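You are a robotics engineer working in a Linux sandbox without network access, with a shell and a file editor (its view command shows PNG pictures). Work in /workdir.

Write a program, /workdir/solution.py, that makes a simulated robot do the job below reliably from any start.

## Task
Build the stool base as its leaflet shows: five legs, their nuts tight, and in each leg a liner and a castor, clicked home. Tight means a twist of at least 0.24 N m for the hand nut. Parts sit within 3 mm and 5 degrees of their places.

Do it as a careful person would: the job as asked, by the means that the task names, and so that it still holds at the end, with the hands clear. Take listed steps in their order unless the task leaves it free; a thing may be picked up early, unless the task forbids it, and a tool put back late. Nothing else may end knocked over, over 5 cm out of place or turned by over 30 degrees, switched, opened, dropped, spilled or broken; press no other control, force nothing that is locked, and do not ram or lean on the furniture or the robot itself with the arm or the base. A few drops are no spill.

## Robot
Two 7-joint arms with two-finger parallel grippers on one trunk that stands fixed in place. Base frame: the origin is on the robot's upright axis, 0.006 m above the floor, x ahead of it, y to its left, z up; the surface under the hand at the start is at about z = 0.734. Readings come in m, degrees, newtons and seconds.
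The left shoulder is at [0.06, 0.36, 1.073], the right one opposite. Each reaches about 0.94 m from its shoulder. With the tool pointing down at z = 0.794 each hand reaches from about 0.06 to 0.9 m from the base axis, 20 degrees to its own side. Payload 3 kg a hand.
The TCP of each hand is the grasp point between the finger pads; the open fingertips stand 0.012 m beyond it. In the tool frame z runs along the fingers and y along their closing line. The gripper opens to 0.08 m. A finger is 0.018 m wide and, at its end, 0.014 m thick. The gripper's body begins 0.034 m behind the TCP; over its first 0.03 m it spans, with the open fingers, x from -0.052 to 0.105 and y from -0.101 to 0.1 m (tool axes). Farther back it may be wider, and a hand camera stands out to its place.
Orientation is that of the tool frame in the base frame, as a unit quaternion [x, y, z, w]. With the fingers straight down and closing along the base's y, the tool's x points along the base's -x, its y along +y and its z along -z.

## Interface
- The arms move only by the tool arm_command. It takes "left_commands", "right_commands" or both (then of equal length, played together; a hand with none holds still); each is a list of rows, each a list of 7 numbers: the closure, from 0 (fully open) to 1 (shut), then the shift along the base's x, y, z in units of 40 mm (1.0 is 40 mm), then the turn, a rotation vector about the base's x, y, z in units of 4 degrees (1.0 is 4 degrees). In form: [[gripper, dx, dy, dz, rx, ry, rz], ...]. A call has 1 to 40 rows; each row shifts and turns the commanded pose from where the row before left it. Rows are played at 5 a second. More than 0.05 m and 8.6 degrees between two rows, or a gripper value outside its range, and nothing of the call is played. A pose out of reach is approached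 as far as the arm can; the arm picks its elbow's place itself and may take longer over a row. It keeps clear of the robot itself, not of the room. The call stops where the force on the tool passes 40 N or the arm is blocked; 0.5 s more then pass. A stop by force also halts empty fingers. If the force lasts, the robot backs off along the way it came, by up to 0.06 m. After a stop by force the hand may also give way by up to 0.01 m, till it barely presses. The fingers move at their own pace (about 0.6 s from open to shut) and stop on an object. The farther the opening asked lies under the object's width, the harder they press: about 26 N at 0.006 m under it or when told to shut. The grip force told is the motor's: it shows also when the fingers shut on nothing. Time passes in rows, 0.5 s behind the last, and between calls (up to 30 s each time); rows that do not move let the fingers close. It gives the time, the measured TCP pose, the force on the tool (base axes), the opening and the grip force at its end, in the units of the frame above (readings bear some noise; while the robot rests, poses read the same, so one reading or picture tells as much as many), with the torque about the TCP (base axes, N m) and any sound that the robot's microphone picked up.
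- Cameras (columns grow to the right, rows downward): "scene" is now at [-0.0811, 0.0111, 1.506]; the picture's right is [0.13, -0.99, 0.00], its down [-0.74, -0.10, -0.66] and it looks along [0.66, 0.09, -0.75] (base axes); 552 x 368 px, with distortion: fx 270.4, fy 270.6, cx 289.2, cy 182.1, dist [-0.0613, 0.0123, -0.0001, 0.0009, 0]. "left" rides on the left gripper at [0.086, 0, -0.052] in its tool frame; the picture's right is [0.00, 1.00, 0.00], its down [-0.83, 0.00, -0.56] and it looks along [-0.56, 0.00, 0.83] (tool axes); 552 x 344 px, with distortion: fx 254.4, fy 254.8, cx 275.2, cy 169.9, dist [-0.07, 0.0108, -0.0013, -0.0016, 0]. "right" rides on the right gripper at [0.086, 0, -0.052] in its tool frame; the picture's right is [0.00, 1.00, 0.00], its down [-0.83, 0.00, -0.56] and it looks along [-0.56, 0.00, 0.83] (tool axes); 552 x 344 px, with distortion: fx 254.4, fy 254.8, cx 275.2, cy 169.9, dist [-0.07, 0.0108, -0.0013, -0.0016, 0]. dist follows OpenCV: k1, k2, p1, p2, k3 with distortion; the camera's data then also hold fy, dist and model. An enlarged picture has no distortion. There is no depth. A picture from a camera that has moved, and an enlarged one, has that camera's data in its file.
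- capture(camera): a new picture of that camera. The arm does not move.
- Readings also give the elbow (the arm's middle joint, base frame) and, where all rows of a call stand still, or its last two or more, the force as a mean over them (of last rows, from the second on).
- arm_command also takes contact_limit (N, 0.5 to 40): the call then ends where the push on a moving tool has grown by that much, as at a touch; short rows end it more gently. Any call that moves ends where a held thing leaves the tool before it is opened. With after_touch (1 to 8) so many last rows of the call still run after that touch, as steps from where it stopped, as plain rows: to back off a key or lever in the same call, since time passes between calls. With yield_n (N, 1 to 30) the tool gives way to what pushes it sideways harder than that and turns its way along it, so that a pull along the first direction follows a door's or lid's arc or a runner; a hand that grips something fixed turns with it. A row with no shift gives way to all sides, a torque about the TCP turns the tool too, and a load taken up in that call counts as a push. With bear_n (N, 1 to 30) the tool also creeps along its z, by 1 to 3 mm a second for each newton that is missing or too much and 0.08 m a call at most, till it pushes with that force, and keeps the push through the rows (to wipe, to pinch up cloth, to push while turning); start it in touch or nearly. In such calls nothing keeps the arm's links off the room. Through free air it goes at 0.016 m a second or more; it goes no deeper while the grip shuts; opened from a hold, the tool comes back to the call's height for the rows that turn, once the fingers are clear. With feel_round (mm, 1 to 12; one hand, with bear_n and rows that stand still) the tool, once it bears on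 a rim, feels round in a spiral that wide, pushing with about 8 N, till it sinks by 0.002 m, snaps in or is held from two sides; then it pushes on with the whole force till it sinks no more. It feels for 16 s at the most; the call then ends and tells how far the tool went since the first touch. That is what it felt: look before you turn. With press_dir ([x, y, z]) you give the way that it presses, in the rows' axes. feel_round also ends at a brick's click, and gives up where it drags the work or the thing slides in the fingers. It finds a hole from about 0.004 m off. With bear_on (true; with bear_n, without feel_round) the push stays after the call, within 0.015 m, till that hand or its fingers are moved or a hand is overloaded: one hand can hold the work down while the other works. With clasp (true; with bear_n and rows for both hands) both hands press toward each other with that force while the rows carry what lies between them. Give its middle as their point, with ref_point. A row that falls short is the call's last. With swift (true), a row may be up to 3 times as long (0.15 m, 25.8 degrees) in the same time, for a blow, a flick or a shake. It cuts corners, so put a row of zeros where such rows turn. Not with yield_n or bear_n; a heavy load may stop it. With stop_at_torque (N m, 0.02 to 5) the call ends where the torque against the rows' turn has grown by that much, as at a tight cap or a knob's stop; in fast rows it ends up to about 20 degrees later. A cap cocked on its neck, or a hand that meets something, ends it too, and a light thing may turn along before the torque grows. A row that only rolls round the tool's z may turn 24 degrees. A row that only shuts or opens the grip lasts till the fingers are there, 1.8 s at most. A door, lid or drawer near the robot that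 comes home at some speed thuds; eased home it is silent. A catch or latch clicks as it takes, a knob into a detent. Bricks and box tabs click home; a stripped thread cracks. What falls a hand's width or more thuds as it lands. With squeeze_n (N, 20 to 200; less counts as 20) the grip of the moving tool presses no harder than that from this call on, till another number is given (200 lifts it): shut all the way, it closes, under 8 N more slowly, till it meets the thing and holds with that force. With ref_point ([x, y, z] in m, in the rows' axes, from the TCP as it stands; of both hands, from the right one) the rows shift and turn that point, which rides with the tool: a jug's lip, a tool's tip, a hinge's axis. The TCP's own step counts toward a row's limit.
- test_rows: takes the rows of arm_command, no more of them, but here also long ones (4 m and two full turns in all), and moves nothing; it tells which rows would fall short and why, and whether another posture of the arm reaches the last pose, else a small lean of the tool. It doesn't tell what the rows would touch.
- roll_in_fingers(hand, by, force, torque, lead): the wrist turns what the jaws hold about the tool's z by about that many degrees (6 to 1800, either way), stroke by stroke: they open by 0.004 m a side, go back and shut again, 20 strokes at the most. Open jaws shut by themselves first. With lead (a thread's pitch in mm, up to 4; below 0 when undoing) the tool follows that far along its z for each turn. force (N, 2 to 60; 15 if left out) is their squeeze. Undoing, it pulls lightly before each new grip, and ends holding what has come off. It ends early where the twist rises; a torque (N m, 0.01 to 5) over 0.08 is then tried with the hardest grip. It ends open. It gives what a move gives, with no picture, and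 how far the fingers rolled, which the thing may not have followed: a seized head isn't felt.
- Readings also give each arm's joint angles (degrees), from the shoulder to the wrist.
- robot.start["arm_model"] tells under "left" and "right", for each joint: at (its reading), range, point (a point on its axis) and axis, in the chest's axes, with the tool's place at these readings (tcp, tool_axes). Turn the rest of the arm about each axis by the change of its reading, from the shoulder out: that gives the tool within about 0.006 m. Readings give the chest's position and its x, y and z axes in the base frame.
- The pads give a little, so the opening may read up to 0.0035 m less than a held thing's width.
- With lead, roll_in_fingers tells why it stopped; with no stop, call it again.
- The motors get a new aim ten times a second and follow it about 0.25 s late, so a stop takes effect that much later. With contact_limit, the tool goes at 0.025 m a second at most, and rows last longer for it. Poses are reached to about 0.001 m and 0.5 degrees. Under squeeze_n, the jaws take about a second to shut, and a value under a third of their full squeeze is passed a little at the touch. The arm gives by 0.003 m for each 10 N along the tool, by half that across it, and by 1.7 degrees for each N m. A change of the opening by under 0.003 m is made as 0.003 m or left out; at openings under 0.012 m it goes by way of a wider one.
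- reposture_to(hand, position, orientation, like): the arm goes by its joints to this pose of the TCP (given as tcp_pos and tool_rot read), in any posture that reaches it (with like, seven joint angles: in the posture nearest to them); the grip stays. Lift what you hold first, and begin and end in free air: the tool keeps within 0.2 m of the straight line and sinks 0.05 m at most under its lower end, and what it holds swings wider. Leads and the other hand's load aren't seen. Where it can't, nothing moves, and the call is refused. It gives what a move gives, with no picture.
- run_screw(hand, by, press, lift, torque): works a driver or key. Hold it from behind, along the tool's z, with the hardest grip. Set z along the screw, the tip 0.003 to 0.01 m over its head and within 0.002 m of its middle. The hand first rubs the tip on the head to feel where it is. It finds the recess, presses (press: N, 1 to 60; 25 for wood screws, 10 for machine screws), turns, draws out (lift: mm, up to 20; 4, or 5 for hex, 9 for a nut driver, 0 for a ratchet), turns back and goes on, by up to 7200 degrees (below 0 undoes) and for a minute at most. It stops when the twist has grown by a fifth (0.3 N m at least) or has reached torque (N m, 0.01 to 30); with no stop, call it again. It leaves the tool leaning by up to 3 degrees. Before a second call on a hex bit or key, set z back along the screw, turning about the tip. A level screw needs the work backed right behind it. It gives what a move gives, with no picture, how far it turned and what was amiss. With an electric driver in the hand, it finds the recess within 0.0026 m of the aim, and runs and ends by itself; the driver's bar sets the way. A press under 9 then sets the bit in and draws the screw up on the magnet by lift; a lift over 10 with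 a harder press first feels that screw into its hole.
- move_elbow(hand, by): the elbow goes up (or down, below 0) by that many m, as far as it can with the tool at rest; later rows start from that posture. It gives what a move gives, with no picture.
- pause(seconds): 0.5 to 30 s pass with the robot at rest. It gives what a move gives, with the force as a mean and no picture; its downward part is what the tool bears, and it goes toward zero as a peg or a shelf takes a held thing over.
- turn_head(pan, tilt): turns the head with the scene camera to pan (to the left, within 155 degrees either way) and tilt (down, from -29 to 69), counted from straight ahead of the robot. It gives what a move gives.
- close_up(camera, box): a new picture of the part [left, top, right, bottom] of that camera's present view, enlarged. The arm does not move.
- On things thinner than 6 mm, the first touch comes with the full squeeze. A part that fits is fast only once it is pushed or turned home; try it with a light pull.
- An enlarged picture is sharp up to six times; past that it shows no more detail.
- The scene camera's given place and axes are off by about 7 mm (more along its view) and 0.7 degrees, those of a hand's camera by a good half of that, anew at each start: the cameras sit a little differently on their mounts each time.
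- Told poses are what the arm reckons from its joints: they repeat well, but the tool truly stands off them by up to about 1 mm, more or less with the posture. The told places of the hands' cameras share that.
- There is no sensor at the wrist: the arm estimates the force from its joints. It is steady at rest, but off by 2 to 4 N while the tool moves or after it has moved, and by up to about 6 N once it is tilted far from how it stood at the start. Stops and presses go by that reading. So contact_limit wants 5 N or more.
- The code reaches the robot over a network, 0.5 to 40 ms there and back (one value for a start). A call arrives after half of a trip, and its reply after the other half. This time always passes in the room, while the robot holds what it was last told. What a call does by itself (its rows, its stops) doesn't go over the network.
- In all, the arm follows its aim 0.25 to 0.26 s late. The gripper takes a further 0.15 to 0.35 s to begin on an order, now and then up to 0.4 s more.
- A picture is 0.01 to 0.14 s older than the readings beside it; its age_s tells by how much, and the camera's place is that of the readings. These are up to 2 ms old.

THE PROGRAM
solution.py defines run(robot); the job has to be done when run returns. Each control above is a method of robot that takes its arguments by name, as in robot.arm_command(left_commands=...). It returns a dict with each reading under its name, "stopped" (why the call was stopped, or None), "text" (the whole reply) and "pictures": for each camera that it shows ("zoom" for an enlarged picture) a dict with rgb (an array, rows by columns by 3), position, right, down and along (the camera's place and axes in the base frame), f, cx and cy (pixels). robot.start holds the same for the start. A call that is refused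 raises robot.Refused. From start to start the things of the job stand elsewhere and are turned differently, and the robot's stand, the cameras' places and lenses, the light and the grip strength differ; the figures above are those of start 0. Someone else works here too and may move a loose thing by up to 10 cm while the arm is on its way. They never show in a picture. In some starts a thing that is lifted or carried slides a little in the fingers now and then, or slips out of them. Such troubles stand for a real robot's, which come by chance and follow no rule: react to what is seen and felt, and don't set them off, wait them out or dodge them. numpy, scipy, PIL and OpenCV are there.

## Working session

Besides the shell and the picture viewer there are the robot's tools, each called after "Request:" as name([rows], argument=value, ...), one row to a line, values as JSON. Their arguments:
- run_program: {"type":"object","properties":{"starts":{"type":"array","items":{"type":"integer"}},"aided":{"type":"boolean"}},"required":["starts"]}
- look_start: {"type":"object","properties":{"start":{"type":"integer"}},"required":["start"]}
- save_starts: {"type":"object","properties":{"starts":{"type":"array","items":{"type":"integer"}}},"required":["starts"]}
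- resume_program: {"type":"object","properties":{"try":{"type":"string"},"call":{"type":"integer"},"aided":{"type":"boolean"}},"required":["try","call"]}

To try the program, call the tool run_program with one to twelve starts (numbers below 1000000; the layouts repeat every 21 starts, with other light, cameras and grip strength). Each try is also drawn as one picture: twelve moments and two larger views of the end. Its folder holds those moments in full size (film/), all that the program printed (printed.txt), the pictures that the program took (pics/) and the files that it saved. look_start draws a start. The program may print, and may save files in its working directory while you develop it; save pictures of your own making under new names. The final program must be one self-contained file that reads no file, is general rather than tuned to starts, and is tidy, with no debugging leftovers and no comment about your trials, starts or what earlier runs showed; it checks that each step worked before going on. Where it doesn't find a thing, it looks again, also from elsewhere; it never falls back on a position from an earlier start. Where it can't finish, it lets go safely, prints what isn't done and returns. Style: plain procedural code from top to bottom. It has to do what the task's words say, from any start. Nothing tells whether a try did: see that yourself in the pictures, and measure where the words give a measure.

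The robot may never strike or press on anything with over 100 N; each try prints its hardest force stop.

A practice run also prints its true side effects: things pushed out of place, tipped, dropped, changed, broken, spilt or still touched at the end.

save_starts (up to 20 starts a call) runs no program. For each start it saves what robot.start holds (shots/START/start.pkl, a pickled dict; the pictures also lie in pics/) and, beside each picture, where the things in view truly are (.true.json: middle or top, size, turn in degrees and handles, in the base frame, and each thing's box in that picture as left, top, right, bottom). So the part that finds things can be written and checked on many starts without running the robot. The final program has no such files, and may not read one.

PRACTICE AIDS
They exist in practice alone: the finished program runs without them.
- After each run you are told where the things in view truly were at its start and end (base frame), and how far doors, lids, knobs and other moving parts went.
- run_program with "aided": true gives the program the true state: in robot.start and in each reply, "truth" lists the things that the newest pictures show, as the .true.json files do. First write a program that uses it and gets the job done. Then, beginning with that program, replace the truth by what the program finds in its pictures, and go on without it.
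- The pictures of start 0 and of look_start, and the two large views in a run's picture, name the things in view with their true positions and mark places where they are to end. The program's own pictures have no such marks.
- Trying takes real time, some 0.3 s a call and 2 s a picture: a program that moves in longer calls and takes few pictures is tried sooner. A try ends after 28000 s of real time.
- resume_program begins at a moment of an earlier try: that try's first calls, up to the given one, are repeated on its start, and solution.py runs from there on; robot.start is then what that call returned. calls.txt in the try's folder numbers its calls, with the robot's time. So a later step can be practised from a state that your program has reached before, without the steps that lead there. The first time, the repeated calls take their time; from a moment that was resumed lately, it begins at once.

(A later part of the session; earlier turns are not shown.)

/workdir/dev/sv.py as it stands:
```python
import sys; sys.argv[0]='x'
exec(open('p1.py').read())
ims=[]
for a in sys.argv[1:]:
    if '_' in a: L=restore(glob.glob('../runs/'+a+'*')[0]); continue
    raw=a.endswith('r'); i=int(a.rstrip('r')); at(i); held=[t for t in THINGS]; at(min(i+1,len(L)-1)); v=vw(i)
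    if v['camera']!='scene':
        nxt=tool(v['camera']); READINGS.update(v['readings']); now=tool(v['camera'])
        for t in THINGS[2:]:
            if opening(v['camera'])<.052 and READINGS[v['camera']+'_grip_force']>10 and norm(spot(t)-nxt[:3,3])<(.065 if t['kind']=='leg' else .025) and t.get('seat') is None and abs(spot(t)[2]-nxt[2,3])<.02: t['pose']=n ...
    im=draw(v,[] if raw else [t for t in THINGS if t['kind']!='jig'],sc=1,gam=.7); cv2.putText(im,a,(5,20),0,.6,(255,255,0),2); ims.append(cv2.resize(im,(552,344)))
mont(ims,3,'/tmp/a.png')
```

Request:
run_program(starts=[2123,1003,2141,1016,2126,2160,79,3001,3002,3004,3008,3012], aided=true)

```text
start 2123: the program ran to its end; ended at 2176 s after 1676 calls; force stops 0; side effects: none; picture: runs/026_start2123/film.png
truly, at the start (base frame, m): stool leg middle [0.33, -0.249, 0.76], turned -89.0 degrees; socket liner middle [0.341, 0.387, 0.768], turned -90.0 degrees; stool leg middle [0.41, -0.312, 0.76], turned -90.0 degrees; socket liner middle [0.417, 0.387, 0.768], turned -90.0 degrees; stool leg middle [0.48, -0.312, 0.76], turned -90.0 degrees; socket liner middle [0.493, 0.386, 0.768], turned -90.0 degrees; stool leg middle [0.645, -0.301, 0.76], turned 162.0 degrees; socket liner middle [0.569, 0.386, 0.768], turned -90.0 degrees; stool leg middle [0.703, -0.194, 0.76], turned 169.0 degrees; socket liner middle [0.645, 0.386, 0.768], turned -90.0 degrees; hand nut middle [0.341, 0.328, 0.781], turned -90.0 degrees; new castor middle [0.356, 0.45, 0.789], turned -90.0 degrees; hand nut middle [0.417, 0.328, 0.781], turned -90.0 degrees; new castor middle [0.345, 0.189, 0.771], turned 50.0 degrees; hand nut middle [0.493, 0.327, 0.781], turned -90.0 degrees; new castor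 middle [0.463, 0.18, 0.771], turned 132.0 degrees
truly, at the end (base frame, m): stool leg middle [0.411, 0.049, 0.784], turned -179.0 degrees; socket liner middle [0.331, 0.047, 0.792], turned -79.0 degrees; new castor middle [0.324, 0.059, 0.822], turned 29.0 degrees; lever middle [0.484, -0.643, 0.773], turned -90.0 degrees; tissue middle [0.604, -0.741, 0.783], its own corners [[0.666, -0.666, 0.77], [0.666, -0.816, 0.77], [0.558, -0.809, 0.826], [0.56, -0.672, 0.827]], 75% lying open; packet middle [0.614, -0.741, 0.764], turned -90.0 degrees
castor 1: the castor sits wrong in the fingers
The stool base is built.

start 1003: the program ran to its end; ended at 2426 s after 1997 calls; force stops 0; side effects: none; picture: runs/026_start1003/film.png
truly, at the start (base frame, m): stool leg middle [0.431, -0.309, 0.758], turned -92.0 degrees; socket liner middle [0.45, 0.39, 0.766], turned -92.0 degrees; stool leg middle [0.501, -0.311, 0.758], turned -92.0 degrees; socket liner middle [0.526, 0.388, 0.766], turned -92.0 degrees; stool leg middle [0.571, -0.312, 0.758], turned -92.0 degrees; socket liner middle [0.602, 0.385, 0.766], turned -92.0 degrees; stool leg middle [0.653, -0.213, 0.758], turned 83.0 degrees; socket liner middle [0.677, 0.383, 0.766], turned -92.0 degrees; stool leg middle [0.744, -0.201, 0.758], turned 78.0 degrees; socket liner middle [0.753, 0.381, 0.766], turned -92.0 degrees; hand nut middle [0.448, 0.331, 0.779], turned -92.0 degrees; new castor middle [0.579, 0.186, 0.769], turned 118.0 degrees; hand nut middle [0.524, 0.329, 0.779], turned -92.0 degrees; new castor middle [0.433, 0.61, 0.772], turned -92.0 degrees; hand nut middle [0.6, 0.327, 0.779], turned -92.0 degrees; new castor middle [0.618, 0.448, 0.787], turned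 -92.0 degrees
truly, at the end (base frame, m): stool leg middle [0.511, 0.05, 0.782], turned 179.0 degrees; socket liner middle [0.43, 0.051, 0.79], turned 168.0 degrees; new castor middle [0.439, 0.06, 0.82], turned -45.0 degrees; lever middle [0.567, -0.643, 0.771], turned -92.0 degrees
leg 2: the leg could not be set in place
castor 1: the castor has slipped out of the fingers
The stool base is built.

start 2141: the program ran to its end; ended at 2069 s after 1619 calls; force stops 0; side effects: none; picture: runs/026_start2141/film.png
truly, at the start (base frame, m): stool leg middle [0.381, -0.262, 0.772], turned 107.0 degrees; socket liner middle [0.326, 0.414, 0.78], turned -84.0 degrees; stool leg middle [0.478, -0.197, 0.772], turned -83.0 degrees; socket liner middle [0.402, 0.422, 0.78], turned -84.0 degrees; stool leg middle [0.538, -0.266, 0.772], turned -84.0 degrees; socket liner middle [0.477, 0.43, 0.78], turned -84.0 degrees; stool leg middle [0.608, -0.259, 0.772], turned -84.0 degrees; socket liner middle [0.553, 0.437, 0.78], turned -84.0 degrees; stool leg middle [0.761, -0.134, 0.772], turned 163.0 degrees; socket liner middle [0.628, 0.445, 0.78], turned -84.0 degrees; hand nut middle [0.332, 0.355, 0.792], turned -84.0 degrees; new castor middle [0.377, 0.223, 0.782], turned 91.0 degrees; hand nut middle [0.408, 0.363, 0.792], turned -84.0 degrees; new castor middle [0.429, 0.254, 0.782], turned -76.0 degrees; hand nut middle [0.483, 0.371, 0.792], turned -84.0 degrees; new castor middle [0.485, 0.494, 0.801], turned -84.0 degrees
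truly, at the end (base frame, m): stool leg middle [0.431, 0.087, 0.796], turned -174.0 degrees; socket liner middle [0.351, 0.079, 0.804], turned -118.0 degrees; new castor middle [0.36, 0.088, 0.834], turned -46.0 degrees; glass cloth middle [0.607, 0.702, 0.757], its own corners [[0.424, 0.804, 0.75], [0.448, 0.557, 0.751], [0.794, 0.594, 0.753], [0.765, 0.844, 0.753]], 69% lying open
castor 1: the left arm was stopped on its way
The stool base is built.

start 1016: the program ran to its end; ended at 3351 s after 2463 calls; force stops 0; side effects: none; picture: runs/026_start1016/film.png
truly, at the start (base frame, m): stool leg middle [0.453, -0.088, 0.769], turned 93.0 degrees; socket liner middle [0.431, 0.497, 0.777], turned -89.0 degrees; stool leg middle [0.512, -0.2, 0.769], turned -89.0 degrees; socket liner middle [0.507, 0.498, 0.777], turned -89.0 degrees; stool leg middle [0.582, -0.199, 0.769], turned -89.0 degrees; socket liner middle [0.583, 0.499, 0.777], turned -89.0 degrees; stool leg middle [0.652, -0.198, 0.769], turned -89.0 degrees; socket liner middle [0.659, 0.5, 0.777], turned -89.0 degrees; stool leg middle [0.778, -0.166, 0.769], turned -99.0 degrees; socket liner middle [0.735, 0.502, 0.777], turned -89.0 degrees; hand nut middle [0.432, 0.438, 0.79], turned -89.0 degrees; new castor middle [0.406, 0.625, 0.772], turned 100.0 degrees; hand nut middle [0.508, 0.439, 0.79], turned -89.0 degrees; new castor middle [0.52, 0.561, 0.799], turned -89.0 degrees; hand nut middle [0.584, 0.44, 0.79], turned -89.0 degrees; new castor middle [0.518, 0.379, 0.78], turned -97.0 degrees
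truly, at the end (base frame, m): 
leg 2: the leg has slipped out of the fingers
liner 1: no way was found to bring a liner there
liner 1: no way was found to bring a liner there
liner 1: no way was found to bring a liner there
liner 1: no way was found to bring a liner there
liner 1: no way was found to bring a liner there
liner 1: no way was found to bring a liner there
liner 1: no way was found to bring a liner there
liner 1: no way was found to bring a liner there
liner 1: no way was found to bring a liner there
liner 1: no way was found to bring a liner there
liner 1: no way was found to bring a liner there
liner 1: no way was found to bring a liner there
liner 1: no way was found to bring a liner there
Not done: liner 1

start 2126: the program ran to its end; ended at 2680 s after 2113 calls; force stops 0; side effects: none; picture: runs/026_start2126/film.png
truly, at the start (base frame, m): stool leg middle [0.462, -0.175, 0.754], turned -103.0 degrees; socket liner middle [0.559, 0.389, 0.765], turned -95.0 degrees; stool leg middle [0.57, -0.214, 0.757], turned -106.0 degrees; socket liner middle [0.635, 0.382, 0.765], turned -95.0 degrees; stool leg middle [0.633, -0.319, 0.757], turned -95.0 degrees; socket liner middle [0.71, 0.375, 0.765], turned -95.0 degrees; stool leg middle [0.703, -0.326, 0.757], turned -95.0 degrees; socket liner middle [0.786, 0.368, 0.765], turned -95.0 degrees; stool leg middle [0.855, -0.323, 0.757], turned 25.0 degrees; socket liner middle [0.862, 0.361, 0.765], turned -95.0 degrees; hand nut middle [0.554, 0.331, 0.777], turned -95.0 degrees; new castor middle [0.528, 0.274, 0.767], turned -175.0 degrees; hand nut middle [0.629, 0.324, 0.777], turned -95.0 degrees; new castor middle [0.66, 0.511, 0.756], turned -53.0 degrees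; hand nut middle [0.705, 0.316, 0.777], turned -95.0 degrees; new castor middle [0.731, 0.437, 0.786], turned -95.0 degrees
truly, at the end (base frame, m): stool leg middle [0.676, -0.087, 0.781], turned -114.0 degrees; socket liner middle [0.643, -0.16, 0.789], turned 125.0 degrees; new castor middle [0.63, -0.16, 0.819], turned 89.0 degrees; lever middle [0.607, -0.649, 0.77], turned -95.0 degrees
The stool base is built.

start 2160: the program ran to its end; ended at 2094 s after 1703 calls; force stops 0; side effects: none; picture: runs/026_start2160/film.png
truly, at the start (base frame, m): stool leg middle [0.367, -0.379, 0.755], turned -85.0 degrees; socket liner middle [0.31, 0.317, 0.763], turned -85.0 degrees; stool leg middle [0.436, -0.373, 0.755], turned -85.0 degrees; socket liner middle [0.386, 0.323, 0.763], turned -85.0 degrees; stool leg middle [0.506, -0.368, 0.755], turned -85.0 degrees; socket liner middle [0.461, 0.33, 0.763], turned -85.0 degrees; stool leg middle [0.575, -0.242, 0.755], turned 80.0 degrees; socket liner middle [0.537, 0.336, 0.763], turned -85.0 degrees; stool leg middle [0.758, -0.229, 0.755], turned -75.0 degrees; socket liner middle [0.613, 0.342, 0.763], turned -85.0 degrees; hand nut middle [0.315, 0.258, 0.775], turned -85.0 degrees; new castor middle [0.446, 0.497, 0.748], turned 67.0 degrees; hand nut middle [0.39, 0.265, 0.775], turned -85.0 degrees; new castor middle [0.343, 0.204, 0.765], turned 134.0 degrees; hand nut middle [0.466, 0.271, 0.775], turned -85.0 degrees; new castor middle [0.471, 0.394, 0.784], turned -85.0 degrees
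truly, at the end (base frame, m): stool leg middle [0.408, -0.013, 0.779], turned -175.0 degrees; socket liner middle [0.328, -0.02, 0.787], turned -82.0 degrees; new castor middle [0.337, -0.011, 0.816], turned -45.0 degrees; lever middle [0.538, -0.697, 0.768], turned -85.0 degrees; glass cloth middle [0.599, 0.598, 0.739], its own corners [[0.417, 0.705, 0.733], [0.438, 0.455, 0.733], [0.783, 0.487, 0.736], [0.759, 0.737, 0.736]], 69% lying open
nut 3: the hand met something on its way down
The stool base is built.

start 79: the program ran to its end; ended at 2210 s after 1752 calls; force stops 0; side effects: none; picture: runs/026_start79/film.png
truly, at the start (base frame, m): stool leg middle [0.431, -0.309, 0.761], turned -92.0 degrees; socket liner middle [0.45, 0.389, 0.769], turned -92.0 degrees; stool leg middle [0.501, -0.311, 0.761], turned -92.0 degrees; socket liner middle [0.526, 0.387, 0.769], turned -92.0 degrees; stool leg middle [0.571, -0.313, 0.761], turned -92.0 degrees; socket liner middle [0.602, 0.385, 0.769], turned -92.0 degrees; stool leg middle [0.653, -0.213, 0.761], turned 83.0 degrees; socket liner middle [0.678, 0.383, 0.769], turned -92.0 degrees; stool leg middle [0.744, -0.202, 0.761], turned 78.0 degrees; socket liner middle [0.754, 0.381, 0.769], turned -92.0 degrees; hand nut middle [0.448, 0.33, 0.782], turned -92.0 degrees; new castor middle [0.579, 0.186, 0.772], turned 118.0 degrees; hand nut middle [0.524, 0.328, 0.782], turned -92.0 degrees; new castor middle [0.434, 0.61, 0.775], turned -92.0 degrees; hand nut middle [0.6, 0.326, 0.782], turned -92.0 degrees; new castor middle [0.618, 0.448, 0.79], turned -92.0 degrees
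truly, at the end (base frame, m): socket liner middle [0.815, -0.083, 0.793], turned 95.0 degrees; stool leg middle [0.599, -0.08, 0.785], turned -111.0 degrees; stool leg middle [0.751, -0.034, 0.785], turned -37.0 degrees; socket liner middle [0.57, -0.155, 0.793], turned -94.0 degrees; new castor middle [0.804, -0.077, 0.823], turned 60.0 degrees; hand nut middle [0.689, 0.014, 0.804], turned 115.0 degrees; new castor middle [0.564, -0.144, 0.823], turned 29.0 degrees; hand nut middle [0.627, -0.005, 0.804], turned -79.0 degrees; lever middle [0.567, -0.644, 0.774], turned -92.0 degrees
nut 4: the fingers did not get the nut
castor 1: no way was found to bring a castor there
castor 1: no way was found to bring a castor there
castor 1: no way was found to bring a castor there
castor 1: no way was found to bring a castor there
castor 1: no way was found to bring a castor there
castor 1: no way was found to bring a castor there
castor 1: no way was found to bring a castor there
castor 1: no way was found to bring a castor there
castor 1: no way was found to bring a castor there
castor 1: no way was found to bring a castor there
castor 1: no way was found to bring a castor there
castor 1: no way was found to bring a castor there
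castor 1: no way was found to bring a castor there
castor 1: no way was found to bring a castor there
castor 1: no way was found to bring a castor there
Not done: castor 1

start 3001: the program ran to its end; ended at 2284 s after 1826 calls; force stops 0; side effects: none; picture: runs/026_start3001/film.png
truly, at the start (base frame, m): stool leg middle [0.437, -0.214, 0.759], turned -92.0 degrees; socket liner middle [0.46, 0.484, 0.767], turned -92.0 degrees; stool leg middle [0.507, -0.216, 0.759], turned -92.0 degrees; socket liner middle [0.536, 0.482, 0.767], turned -92.0 degrees; stool leg middle [0.577, -0.218, 0.759], turned -92.0 degrees; socket liner middle [0.612, 0.479, 0.767], turned -92.0 degrees; stool leg middle [0.647, -0.221, 0.759], turned -92.0 degrees; socket liner middle [0.688, 0.477, 0.767], turned -92.0 degrees; stool leg middle [0.809, -0.175, 0.759], turned 3.0 degrees; hand nut middle [0.458, 0.425, 0.779], turned -92.0 degrees; new castor middle [0.456, 0.63, 0.757], turned -57.0 degrees; hand nut middle [0.534, 0.423, 0.779], turned -92.0 degrees; new castor middle [0.495, 0.221, 0.769], turned -177.0 degrees; hand nut middle [0.61, 0.42, 0.779], turned -92.0 degrees; new castor middle [0.461, 0.358, 0.769], turned -41.0 degrees; hand nut middle [0.686, 0.418, 0.779], turned -92.0 degrees
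truly, at the end (base frame, m): stool leg middle [0.52, 0.145, 0.783], turned 178.0 degrees; socket liner middle [0.44, 0.148, 0.791], turned 169.0 degrees; new castor middle [0.448, 0.157, 0.821], turned -45.0 degrees
leg 3: the hand met something on its way down
The stool base is built.

start 3002: the program ran to its end; ended at 2178 s after 1740 calls; force stops 0; side effects: none; picture: runs/026_start3002/film.png
truly, at the start (base frame, m): stool leg middle [0.381, -0.262, 0.767], turned 107.0 degrees; socket liner middle [0.326, 0.414, 0.775], turned -84.0 degrees; stool leg middle [0.478, -0.197, 0.767], turned -83.0 degrees; socket liner middle [0.402, 0.422, 0.775], turned -84.0 degrees; stool leg middle [0.538, -0.266, 0.767], turned -84.0 degrees; socket liner middle [0.477, 0.43, 0.775], turned -84.0 degrees; stool leg middle [0.608, -0.259, 0.767], turned -84.0 degrees; socket liner middle [0.553, 0.437, 0.775], turned -84.0 degrees; stool leg middle [0.761, -0.134, 0.767], turned 163.0 degrees; socket liner middle [0.628, 0.445, 0.775], turned -84.0 degrees; hand nut middle [0.332, 0.355, 0.788], turned -84.0 degrees; new castor middle [0.377, 0.223, 0.778], turned 91.0 degrees; hand nut middle [0.408, 0.363, 0.788], turned -84.0 degrees; new castor middle [0.429, 0.254, 0.778], turned -76.0 degrees; hand nut middle [0.483, 0.371, 0.788], turned -84.0 degrees; new castor middle [0.485, 0.494, 0.796], turned -84.0 degrees
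truly, at the end (base frame, m): stool leg middle [0.431, 0.086, 0.791], turned -174.0 degrees; socket liner middle [0.352, 0.078, 0.799], turned -138.0 degrees; new castor middle [0.357, 0.089, 0.829], turned -29.0 degrees; lever middle [0.577, -0.595, 0.78], turned -84.0 degrees; glass cloth middle [0.607, 0.702, 0.752], its own corners [[0.424, 0.804, 0.745], [0.448, 0.557, 0.746], [0.794, 0.594, 0.749], [0.765, 0.844, 0.748]], 69% lying open
nut 5: the hand met something on its way down
liner 5: the liner has slipped out of the fingers
castor 1: the castor has slipped out of the fingers
castor 1: the left arm was stopped on its way
The stool base is built.

start 3004: the program ran to its end; ended at 2076 s after 1673 calls; force stops 0; side effects: none; picture: runs/026_start3004/film.png
truly, at the start (base frame, m): stool leg middle [0.479, -0.354, 0.758], turned -93.0 degrees; socket liner middle [0.517, 0.343, 0.766], turned -93.0 degrees; stool leg middle [0.553, -0.255, 0.758], turned -101.0 degrees; socket liner middle [0.593, 0.339, 0.766], turned -93.0 degrees; stool leg middle [0.619, -0.362, 0.758], turned -93.0 degrees; socket liner middle [0.669, 0.335, 0.766], turned -93.0 degrees; stool leg middle [0.711, -0.364, 0.758], turned -109.0 degrees; socket liner middle [0.745, 0.331, 0.766], turned -93.0 degrees; stool leg middle [0.881, -0.281, 0.758], turned 157.0 degrees; socket liner middle [0.82, 0.327, 0.766], turned -93.0 degrees; hand nut middle [0.514, 0.285, 0.778], turned -93.0 degrees; new castor middle [0.541, 0.192, 0.768], turned -138.0 degrees; hand nut middle [0.59, 0.28, 0.778], turned -93.0 degrees; new castor middle [0.609, 0.47, 0.761], turned 86.0 degrees; hand nut middle [0.666, 0.276, 0.778], turned -93.0 degrees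; new castor middle [0.686, 0.397, 0.787], turned -93.0 degrees
truly, at the end (base frame, m): socket liner middle [0.489, 0.006, 0.79], turned -93.0 degrees; stool leg middle [0.57, 0.002, 0.782], turned 177.0 degrees; new castor middle [0.483, 0.017, 0.819], turned 29.0 degrees; lever middle [0.607, -0.692, 0.771], turned -93.0 degrees
The stool base is built.

start 3008: the program ran to its end; ended at 2428 s after 1929 calls; force stops 0; side effects: none; picture: runs/026_start3008/film.png
truly, at the start (base frame, m): stool leg middle [0.462, -0.175, 0.751], turned -103.0 degrees; socket liner middle [0.559, 0.389, 0.762], turned -95.0 degrees; stool leg middle [0.57, -0.214, 0.754], turned -106.0 degrees; socket liner middle [0.635, 0.382, 0.762], turned -95.0 degrees; stool leg middle [0.633, -0.319, 0.754], turned -95.0 degrees; socket liner middle [0.71, 0.375, 0.762], turned -95.0 degrees; stool leg middle [0.703, -0.326, 0.754], turned -95.0 degrees; socket liner middle [0.786, 0.368, 0.762], turned -95.0 degrees; stool leg middle [0.855, -0.323, 0.754], turned 25.0 degrees; socket liner middle [0.862, 0.361, 0.762], turned -95.0 degrees; hand nut middle [0.554, 0.331, 0.774], turned -95.0 degrees; new castor middle [0.528, 0.274, 0.764], turned -175.0 degrees; hand nut middle [0.629, 0.324, 0.774], turned -95.0 degrees; new castor middle [0.66, 0.511, 0.753], turned -53.0 degrees; hand nut middle [0.705, 0.316, 0.774], turned -95.0 degrees; new castor middle [0.731, 0.437, 0.783], turned -95.0 degrees
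truly, at the end (base frame, m): stool leg middle [0.702, 0.166, 0.778], turned 102.0 degrees; socket liner middle [0.686, 0.245, 0.786], turned -113.0 degrees; stool leg middle [0.678, -0.089, 0.778], turned -113.0 degrees; stool leg middle [0.597, 0.047, 0.778], turned 175.0 degrees; socket liner middle [0.648, -0.163, 0.786], turned -38.0 degrees; new castor middle [0.676, 0.253, 0.816], turned 45.0 degrees; new castor middle [0.657, -0.154, 0.816], turned -45.0 degrees; hand nut middle [0.719, 0.089, 0.796], turned -101.0 degrees; new castor middle [0.53, 0.054, 0.816], turned -92.0 degrees; hand nut middle [0.71, -0.016, 0.796], turned -143.0 degrees; hand nut middle [0.677, 0.04, 0.796], turned -174.0 degrees; lever middle [0.607, -0.649, 0.767], turned -95.0 degrees
leg 2: the leg has slipped out of the fingers
The stool base is built.

start 3012: the program ran to its end; ended at 2095 s after 1658 calls; force stops 0; side effects: none; picture: runs/026_start3012/film.png
truly, at the start (base frame, m): stool leg middle [0.422, -0.321, 0.771], turned -92.0 degrees; socket liner middle [0.451, 0.377, 0.779], turned -92.0 degrees; stool leg middle [0.492, -0.324, 0.771], turned -92.0 degrees; socket liner middle [0.527, 0.373, 0.779], turned -92.0 degrees; stool leg middle [0.561, -0.393, 0.771], turned -98.0 degrees; socket liner middle [0.603, 0.37, 0.779], turned -92.0 degrees; stool leg middle [0.689, -0.203, 0.771], turned 87.0 degrees; socket liner middle [0.679, 0.367, 0.779], turned -92.0 degrees; stool leg middle [0.804, -0.222, 0.771], turned 114.0 degrees; socket liner middle [0.755, 0.364, 0.779], turned -92.0 degrees; hand nut middle [0.449, 0.318, 0.791], turned -92.0 degrees; new castor middle [0.444, 0.503, 0.775], turned 91.0 degrees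; hand nut middle [0.525, 0.314, 0.791], turned -92.0 degrees; new castor middle [0.435, 0.162, 0.781], turned 86.0 degrees; hand nut middle [0.6, 0.311, 0.791], turned -92.0 degrees; new castor middle [0.519, 0.217, 0.781], turned -27.0 degrees
truly, at the end (base frame, m): stool leg middle [0.507, 0.037, 0.795], turned 178.0 degrees; socket liner middle [0.427, 0.039, 0.803], turned -71.0 degrees; new castor middle [0.42, 0.05, 0.833], turned 29.0 degrees; lever middle [0.554, -0.658, 0.784], turned -92.0 degrees
leg 3: the leg has slipped out of the fingers
leg 1: the leg has slipped out of the fingers
The stool base is built.
```

```bash
cd /workdir/dev; ./o 026_start1016 "inspect.*liner|PLAN.*liner|PRINT" 130 | head -24; echo; ./o 026_start79 "inspect.*castor|PLAN.*castor|PRINT" 150 | head -24
```

```text
#106 inspect v54 liner [23 337 27] 0.86>0.86 moved 4 seat None err [-0.8 0.4 -0.6] tilt 0/0
#110 inspect v56 liner [100 337 28] 0.87>0.80 moved 8 seat None err [-0.3 0.1 0.2] tilt 0/0
#114 inspect v58 liner [-53 337 28] 0.85>0.76 moved 4 seat None err [-1 0.6 -0.3] tilt 0/0
#118 inspect v60 liner [-128 337 28] 0.87>0.87 moved 2 seat None err [-0.1 0.6 -0.1] tilt 0/0
#122 inspect v62 liner [-204 337 28] 0.85>0.88 moved 1 seat None err [-0.6 0.1 0.1] tilt 0/0
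#350 PRINT leg 2: the leg has slipped out of the fingers
#1308 PLAN liner 2 liner [-53 337 28] left cost 0.6 grip [-1 0 11] 26 0 lean 10 cam+0.2 -> 2 lean 10 cam+0.2 3s
#1383 PLAN liner 3 liner [100 337 28] left cost 0.2 grip [0 0 9] 26 0 lean 0 cam-0.0 -> 3 lean 0 cam-0.0 3s
#1457 PLAN liner 4 liner [-128 337 28] left cost 0.3 grip [1 0 11] 26 0 lean 10 cam+0.2 -> 4 lean 10 cam+0.2 5s
#1519 PLAN liner 1 liner [-204 337 28] left cost 0.4 grip [-1 1 11] 26 0 lean 10 cam+0.2 -> 1 lean 10 cam+0.2 2s
#1586 PLAN liner 0 liner [23 337 27] left cost 0.4 grip [0 1 11] 26 0 lean 10 cam+0.2 -> 0 lean 10 cam+0.2 2s
#1914 inspect v321 liner [-214 -1 53] 0.60>0.32 moved 1 seat None GONE err [-1.2 1.2 16.6] tilt 172/0
#1928 PRINT liner 1: no way was found to bring a liner there
#1942 inspect v335 liner [-215 0 52] 0.00>0.52 moved 1 seat None GONE err [-1.3 1.4 16.3] tilt 179/0
#1946 inspect v337 liner [314 -411 -25] 0.56>0.44 moved 23 seat None GONE err [139.3 -281 -73.6] tilt 54/0
#1951 inspect v339 liner [208 -19 -5] 0.44>0.45 moved 42 seat None GONE err [27.5 109.9 -53.2] tilt 53/0
#1956 inspect v341 liner [136 -88 23] 0.51>0.00 moved 25 seat None GONE err [-39.8 34.5 -26.3] tilt 50/0
#1978 inspect v349 liner [135 -88 24] 0.44>0.00 moved 25 seat None GONE err [-41 34.6 -25.5] tilt 50/0
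#1986 inspect v351 liner [203 -39 14] 0.51>0.24 moved 24 seat None GONE err [23.2 89.4 -34.8] tilt 52/0
#1986 PRINT liner 1: no way was found to bring a liner there
#2000 inspect v359 liner [-215 0 53] 0.00>0.51 moved 1 seat None GONE err [-1.4 1.3 16.8] tilt 179/0
#2004 inspect v361 liner [339 -428 -59] 0.58>0.41 moved 73 seat None GONE err [165.2 -297.9 -107.7] tilt 54/0
#2028 inspect v369 liner [208 -46 -14] 0.43>0.46 moved 23 seat None GONE err [26.6 83.1 -58] tilt 89/0
#2028 PRINT liner 1: no way was found to bring a liner there

#68 inspect v36 castor [-4 212 23] 0.59>0.62 moved 5 seat None err [55.1 74.2 -0.8] tilt 90/90
#72 inspect v38 castor [-59 130 23] 0.67>0.68 moved 3 seat None err [-0.1 -0.1 -1] tilt 90/90
#78 inspect v40 castor [-39 400 56] 0.61>0.56 moved 9 seat None err [0.2 -0.2 0.2] tilt 0/3
#82 inspect v42 castor [75 144 23] 0.64>0.65 moved 3 seat None err [150.2 15.3 -0.7] tilt 90/90
#86 inspect v44 castor [-225 557 13] 0.58>0.60 moved 6 seat None err [-0.1 -0.3 -0.5] tilt 171/171
#237 PLAN leg 4 castor [-59 130 23] left cost 3.8 grip [0 -16 0] 50 0 lean 0 cam+0.0 -> None lean 0 cam-0.0 14s
#268 inspect v83 castor [-160 111 23] 0.57>0.68 moved 0 seat None err [0.1 0 -0.8] tilt 90/90
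#268 PLAN leg 4 castor [-4 212 23] left cost 3.9 grip [0 -16 0] 50 0 lean 0 cam-0.0 -> None lean 0 cam+0.0 10s
#299 inspect v88 castor [20 201 23] 0.57>0.68 moved 0 seat None err [194.5 64.9 -0.9] tilt 90/90
#647 PRINT nut 4: the fingers did not get the nut
#1480 PLAN castor 2 castor [-39 400 56] left cost 1.6 grip [-13 0 0] 45 0 lean 30 cam-0.5 -> 2 lean 30 cam-0.5 8s
#1522 PLAN castor 3 castor [20 201 23] left cost 4.9 grip [0 -16 0] 50 0 lean 30 cam+0.5 -> 3 lean 61 cam-0.8 slant 15 4s
#1570 PLAN castor 4 castor [-160 111 23] left cost 6.0 grip [0 -16 0] 50 0 lean 30 cam+0.5 -> 4 lean 60 cam-0.9 8s
#1613 PLAN castor 1 castor [75 144 23] left cost 7.0 grip [0 -16 0] 50 0 lean 30 cam+0.5 -> 1 lean 61 cam-0.8 slant 15 1s
#1660 PRINT castor 1: no way was found to bring a castor there
#1668 PRINT castor 1: no way was found to bring a castor there
#1674 PRINT castor 1: no way was found to bring a castor there
#1680 PRINT castor 1: no way was found to bring a castor there
#1686 PRINT castor 1: no way was found to bring a castor there
#1692 PRINT castor 1: no way was found to bring a castor there
#1698 PRINT castor 1: no way was found to bring a castor there
#1704 PRINT castor 1: no way was found to bring a castor there
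#1710 PRINT castor 1: no way was found to bring a castor there
#1716 PRINT castor 1: no way was found to bring a castor there
```

```bash
cd /workdir/dev; for d in ../runs/026_*; do echo -n "$(basename $d | cut -c10-): "; grep -h "skew" $d/out.txt | sed -E 's/.*skew v[0-9]+ ([0-9]) ([-0-9.]+).*/\1:\2/' | tr '\n' ' '; echo " TRAVEL $(grep -c 'TRAVEL loaded, off [0-5] ' $d/out.txt) / $(grep -cE 'TRAVEL loaded, off ([6-9]|[0-9][0-9]+) ' $d/out.txt) of $(grep -c carry $d/out.txt)"; done; for s in 2141 3002 2123; do ./o 026_start$s . 170 | grep -B5 -A3 -E "stopped on its way|sits wrong"; echo; done
```

```text
1003: 2:0.6 3:-0.1 4:1.1 1:-0.5 0:1.3  TRAVEL 20 / 0 of 29
1016: 2:1.6 3:2.7 4:3.3 4:1.1 1:1.9 0:2.4  TRAVEL 14 / 0 of 21
2123: 2:2.7 3:0.1 4:-0.2 1:-0.4 0:1.2  TRAVEL 17 / 2 of 28
2126: 2:3.2 3:4.3 3:0.1 4:1.3 0:0.6 2:-0.0 1:3.7 1:-0.9  TRAVEL 18 / 0 of 23
2141: 2:0.6 3:-1.2 4:-0.5 1:1.3 0:0.9  TRAVEL 14 / 0 of 23
2160: 2:0.1 3:-0.0 4:-1.3 1:0.7 0:0.1  TRAVEL 12 / 2 of 25
3001: 2:-0.3 3:0.8 4:4.2 4:4.1 1:2.3 0:2.3 4:4.2  TRAVEL 17 / 0 of 22
3002: 2:6.2 2:-2.9 3:-0.7 4:-1.6 1:0.1 0:-0.4  TRAVEL 14 / 0 of 21
3004: 2:2.4 3:2.7 4:0.5 1:1.5 0:1.7  TRAVEL 18 / 0 of 23
3008: 2:2.1 3:1.7 4:-1.9 1:-0.2 0:0.6  TRAVEL 17 / 0 of 27
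3012: 2:0.2 3:1.9 4:2.2 1:1.9 0:1.4  TRAVEL 17 / 2 of 21
79: 2:-0.7 3:0.9 4:-2.2 1:-2.7 0:-0.2  TRAVEL 13 / 0 of 22
#1495 confirm v246 castor True 0.61 [-0.3 0.4 0.1 0 0 0.7] err [-0.5 -0.4 -1] tilt 0/0
#1495 DONE castor 1 wall 3388
#1495 PLAN castor 0 castor [131 164 22] left cost 8.2 grip [0 -16 0] 50 0 lean 45 cam+0.7 -> None lean 45 cam+0.7 8s
#1499 confirm v247 castor True 0.71 [-0.2 0.3 -0.1 0 0 0.1] err [-67.5 42.2 -52.7] tilt 90/0
#1506 STOP arm_command stopped in row 38 (left hand): the arm was blocked; the commanded pose is now the measured one
#1506 PRINT castor 1: the left arm was stopped on its way
#1508 carry 524 mm 18 s [-0.9 1.3 1.3 0 0 0]
#1509 hold v248 0.71 n109 [0.1 -0.2 0.1 -0.2 0.1 -0.2] open 0.0492 err [-68.2 43.4 -23.4] tilt 90/0
#1520 push p25 short 0.5 from [0.1 0.6] end [0 0.1 0.5 -0.2 -0.5 0] F [1.5 -2 6.1] open 49.2 0:4 1:6

#1660 PLAN castor 0 castor [131 164 22] left cost 8.3 grip [0 -16 0] 50 0 lean 30 cam+0.5 -> None lean 30 cam+0.5 6s
#1664 confirm v283 castor True 0.70 [-0.3 0.7 0.1 0 -0.1 0.5] err [-68.4 42.2 -51.7] tilt 90/0
#1673 STOP arm_command stopped in row 26 (left hand): the held thing left the tool; the commanded pose is now the measured one
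#1673 PRINT castor 1: the castor has slipped out of the fingers
#1674 STOP reposture_to stopped (left hand): the held thing left the tool; the commanded pose is now the measured one
#1674 PRINT castor 1: the left arm was stopped on its way
#1688 inspect v290 castor [140 -280 22] 0.52>0.62 moved 4 seat None err [203.1 -61.4 -51.7] tilt 90/0
#1688 PLAN castor 0 castor [140 -280 22] right cost 4.3 grip [0 0 0] 50 0 lean 30 cam+0.5 -> 0 lean 61 cam-0.8 slant 15 1s
#1691 confirm v292 castor True 0.70 [0.4 -0.1 0 0 0.1 0.3] err [203.5 -61.6 -51.7] tilt 90/0

#1582 inspect v259 castor [50 -205 23] 0.56>0.67 moved 0 seat None err [-124 -79 -51.3] tilt 90/0
#1582 PLAN castor 0 castor [50 -205 23] right cost 3.5 grip [0 0 0] 50 0 lean 30 cam+0.5 -> 0 lean 60 cam-0.9 2s
#1587 confirm v261 castor True 0.69 [-0.3 -0.4 -0.1 0 0.1 0] err [-124.2 -79.4 -51.4] tilt 90/0
#1596 TRAVEL loaded, off 2 mm [37 -12 -47 -1 24 3 -21]
#1598 carry 355 mm 13 s [-0.1 0.5 0.3 -0.2 -0.3 0.3]
#1599 PRINT castor 1: the castor sits wrong in the fingers
#1601 TRAVEL loaded, off 2 mm [-34 -8 38 2 -23 -15 12]
#1603 carry 356 mm 15 s [-0.5 -0.3 -0.1 0 0 -0.1]
#1604 hold v263 0.46 n190 [-13.3 -1 12.8 3.9 -1.4 1.8] open 0.0488 err [-123 -84.4 -41.8] tilt 89/0
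```

```bash
cd /workdir/dev; ./o 026_start1016 . 190 | awk '/PLAN castor 0/{c=1} /no way/{c=0} c' | head -40;  ./o 026_start1016 "TEXT" | tail -8; echo; ./o 026_start2123 . 170 | grep -A22 "sits wrong" | tail -21; ./o 026_start3004 "TRAVEL" | head -20
```

```text
#1860 PLAN castor 0 castor [-125 230 22] left cost 5.3 grip [0 -16 0] 50 0 lean 45 cam+0.7 -> 0 lean 45 cam-0.7 1s
#1864 confirm v309 castor True 0.75 [1 -0.4 0.1 -0.1 0 -1.3] err [0.1 -0.4 -1.2] tilt 90/90
#1870 TEXT heard: pop
#1871 TRAVEL loaded, off 1 mm [19 -1 -19 -1 4 2 -3]
#1872 carry 236 mm 12 s [0 0.1 -0.1 0.1 0.1 0]
#1873 hold v310 0.62 n158 [0.1 -1.1 0 0.3 0.5 -0.1] open 0.049 err [-1 1 -0.6] tilt 1/0
#1874 sight v311 0.15 n130 [0.3 0.7 -0.2 0]
#1876 hold v312 0.62 n156 [-0.1 0 0 0.3 -0.1 0.3] open 0.049 err [-1.2 1.1 -0.6] tilt 0/0
#1877 sight v313 0.11 n244 [0.1 0 0.1 0]
#1896 TEXT heard: snap
#1897 push p25 short -0.2 from [-0.5 0.1] end [-1 -0.2 -0.2 0.2 -0.2 0] F [-0.4 -3.7 21.1] open 49.0 1:4 1:10 0:16 -0:21
#1901 confirm v314 castor True 0.68 [-0.5 -0.1 -0.4 0 0.1 0.6] err [-0.7 0.4 -0.7] tilt 0/0
#1901 DONE castor 0 wall 4198
#1914 inspect v321 liner [-214 -1 53] 0.60>0.32 moved 1 seat None GONE err [-1.2 1.2 16.6] tilt 172/0
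#350 TEXT heard: thud
#1691 TEXT heard: snap
#1768 TEXT heard: snap
#1810 TEXT heard: snap
#1855 TEXT heard: snap
#1870 TEXT heard: pop
#1896 TEXT heard: snap

#1601 TRAVEL loaded, off 2 mm [-34 -8 38 2 -23 -15 12]
#1603 carry 356 mm 15 s [-0.5 -0.3 -0.1 0 0 -0.1]
#1604 hold v263 0.46 n190 [-13.3 -1 12.8 3.9 -1.4 1.8] open 0.0488 err [-123 -84.4 -41.8] tilt 89/0
#1606 carry 10 mm 2 s [0.1 0.3 0.1 -0.2 0 -0.1]
#1607 hold v264 0.63 n182 [-0.2 -0.5 0.3 4.9 0.4 -7.1] open 0.0488 err [-126.2 -80.2 -24.1] tilt 90/0
#1617 push p28 short 0.2 from [-0.7 -0.8] end [0 -0.5 0.2 0.1 0.1 0.2] F [-2.2 -2.7 7.6] open 48.8 0:8
#1621 confirm v265 castor True 0.70 [0 -0.3 -0.1 0 0 0] err [-124.2 -79.4 -51.6] tilt 90/0
#1625 inspect v266 castor [50 -205 23] 0.63>0.62 moved 1 seat None err [-124.4 -79 -51] tilt 90/0
#1632 PLAN castor 0 castor [50 -205 23] right cost 3.5 grip [0 0 0] 50 0 lean 30 cam+0.5 -> 0 lean 60 cam-0.9 1s
#1635 confirm v274 castor True 0.72 [0.3 -0.2 -0.3 0 0 0] err [-124.1 -79.2 -51.3] tilt 90/0
#1642 TRAVEL loaded, off 2 mm [37 -12 -47 -1 24 3 -22]
#1644 carry 355 mm 14 s [0.2 0.1 -0.1 -0.1 0 0.2]
#1645 hold v275 0.58 n174 [0.1 -0.1 0.5 -0.5 -0.1 -0.3] open 0.0488 err [-164.5 -205.3 48.4] tilt 0/0
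#1646 sight v276 0.13 n116 [-0.1 0.2 -0.1 0]
#1648 hold v277 0.58 n174 [0 0.3 -0.2 -0.1 0 -0.1] open 0.0488 err [-164.3 -204.5 27.1] tilt 0/0
#1649 sight v278 0.24 n209 [0.4 0.3 0.2 0]
#1663 TEXT heard: snap
#1664 push p29 short -0.5 from [-0.2 0] end [-0.9 0 -0.5 0.3 0.2 -0.1] F [-0.1 -0.9 16.9] open 48.8 1:4 1:8 1:15 -0:17
#1668 confirm v279 castor True 0.69 [-1 -0.3 -0.4 0 0 0.1] err [-165 -205.2 -0.3] tilt 0/0
#1668 DONE castor 0 wall 3779
#1670 PRINT The stool base is built.
#198 TRAVEL loaded, off 1 mm [-18 -5 32 1 -34 -2 14]
#265 TRAVEL loaded, off 2 mm [15 -3 -28 1 25 -5 -9]
#387 TRAVEL loaded, off 3 mm [-10 0 11 -1 -10 4 6]
#477 TRAVEL loaded, off 1 mm [11 -3 -24 1 24 -2 -8]
#589 TRAVEL loaded, off 2 mm [14 -2 -22 0 22 -2 -9]
#686 TRAVEL loaded, off 1 mm [8 0 -10 0 9 -1 -5]
#784 TRAVEL loaded, off 1 mm [18 -3 -26 1 25 -3 -11]
#891 TRAVEL loaded, off 1 mm [-11 -1 13 0 -11 0 7]
#1005 TRAVEL loaded, off 1 mm [-7 -1 12 0 -15 -1 7]
#1079 TRAVEL loaded, off 1 mm [13 -3 -28 1 34 -3 -11]
#1227 TRAVEL loaded, off 1 mm [16 -4 -27 2 29 -4 -12]
#1384 TRAVEL loaded, off 2 mm [30 -4 -31 1 21 -3 -14]
#1426 TRAVEL loaded, off 1 mm [9 -1 -10 0 10 -1 -6]
#1463 TRAVEL loaded, off 3 mm [20 -4 -34 -3 33 14 -7]
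#1507 TRAVEL loaded, off 0 mm [17 -3 -27 -3 30 9 -12]
#1558 TRAVEL loaded, off 1 mm [14 -2 -22 -2 19 9 -6]
#1600 TRAVEL loaded, off 3 mm [-31 -3 29 1 -28 -3 19]
#1635 TRAVEL loaded, off 1 mm [29 -6 -34 -2 18 10 -11]
```

```bash
cd /workdir/dev; grep -E "^ *(186[5-9]|187[0-2])\b" ../runs/026_start1016/calls.txt | cut -c1-250; grep -l "pop" ../runs/*/out.txt; grep -h "TEXT" ../runs/*/out.txt | sed 's/.*TEXT//' | cut -c1-60| sort | uniq -c; cat r8.py | head -40; python3 sv.py 026_start1016 309r 311r 315r 316r 317r 318r
```

```text
1865 2362.4 s arm_command
1866 2364.5 s arm_command
1867 2365.2 s arm_command
1868 2366.8 s arm_command
1869 2368.7 s arm_command
1870 2377.6 s arm_command
1871 2378.9 s arm_command
1872 2380.2 s reposture_to
../runs/024_start1003/out.txt
../runs/026_start1016/out.txt
      2  heard: pop
    206  heard: snap
     10  heard: thud
     35  left hand out of reach, approached as far as the arm can: r
exec(open('p1.py').read())
_fit=fit
def fit(things,views,slack,around,*a,**k):
    p=things[0]['pose']; _fit(things,views,slack,around,*a,**k); t=things[0]
    if len(a)<2: print('   ',where(p),tw(inv(frame(*p[:3,3]))@t['pose']@inv(shifted(p,-p[:3,3]))).round(),'%.2f n%d'%(t['score'],t['seen']),'z',t['pose'][:3,2])
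restore('../runs/024_start2141'); at(36); THINGS[:]=[t for t in THINGS if t['kind']!='castor']; V=[vw(i) for i in range(20,26)]
for v in V[:2]:
    point=next(sightings('castor',v)); f=locate('castor',v,point,.012,THINGS,attitudes('castor',True),4,NEAR); fit([f],[o for o in V if off_centre(o,point)<1],NEAR,THINGS); print()
restore('../runs/024_start1016'); at(261); Q=[vw(261),vw(262)]
def look_closely(*a): return Q.pop(0)
p=THINGS[-1]; inspect(None,p); print(where(p['pose']),p['score'],p['seen'])
```

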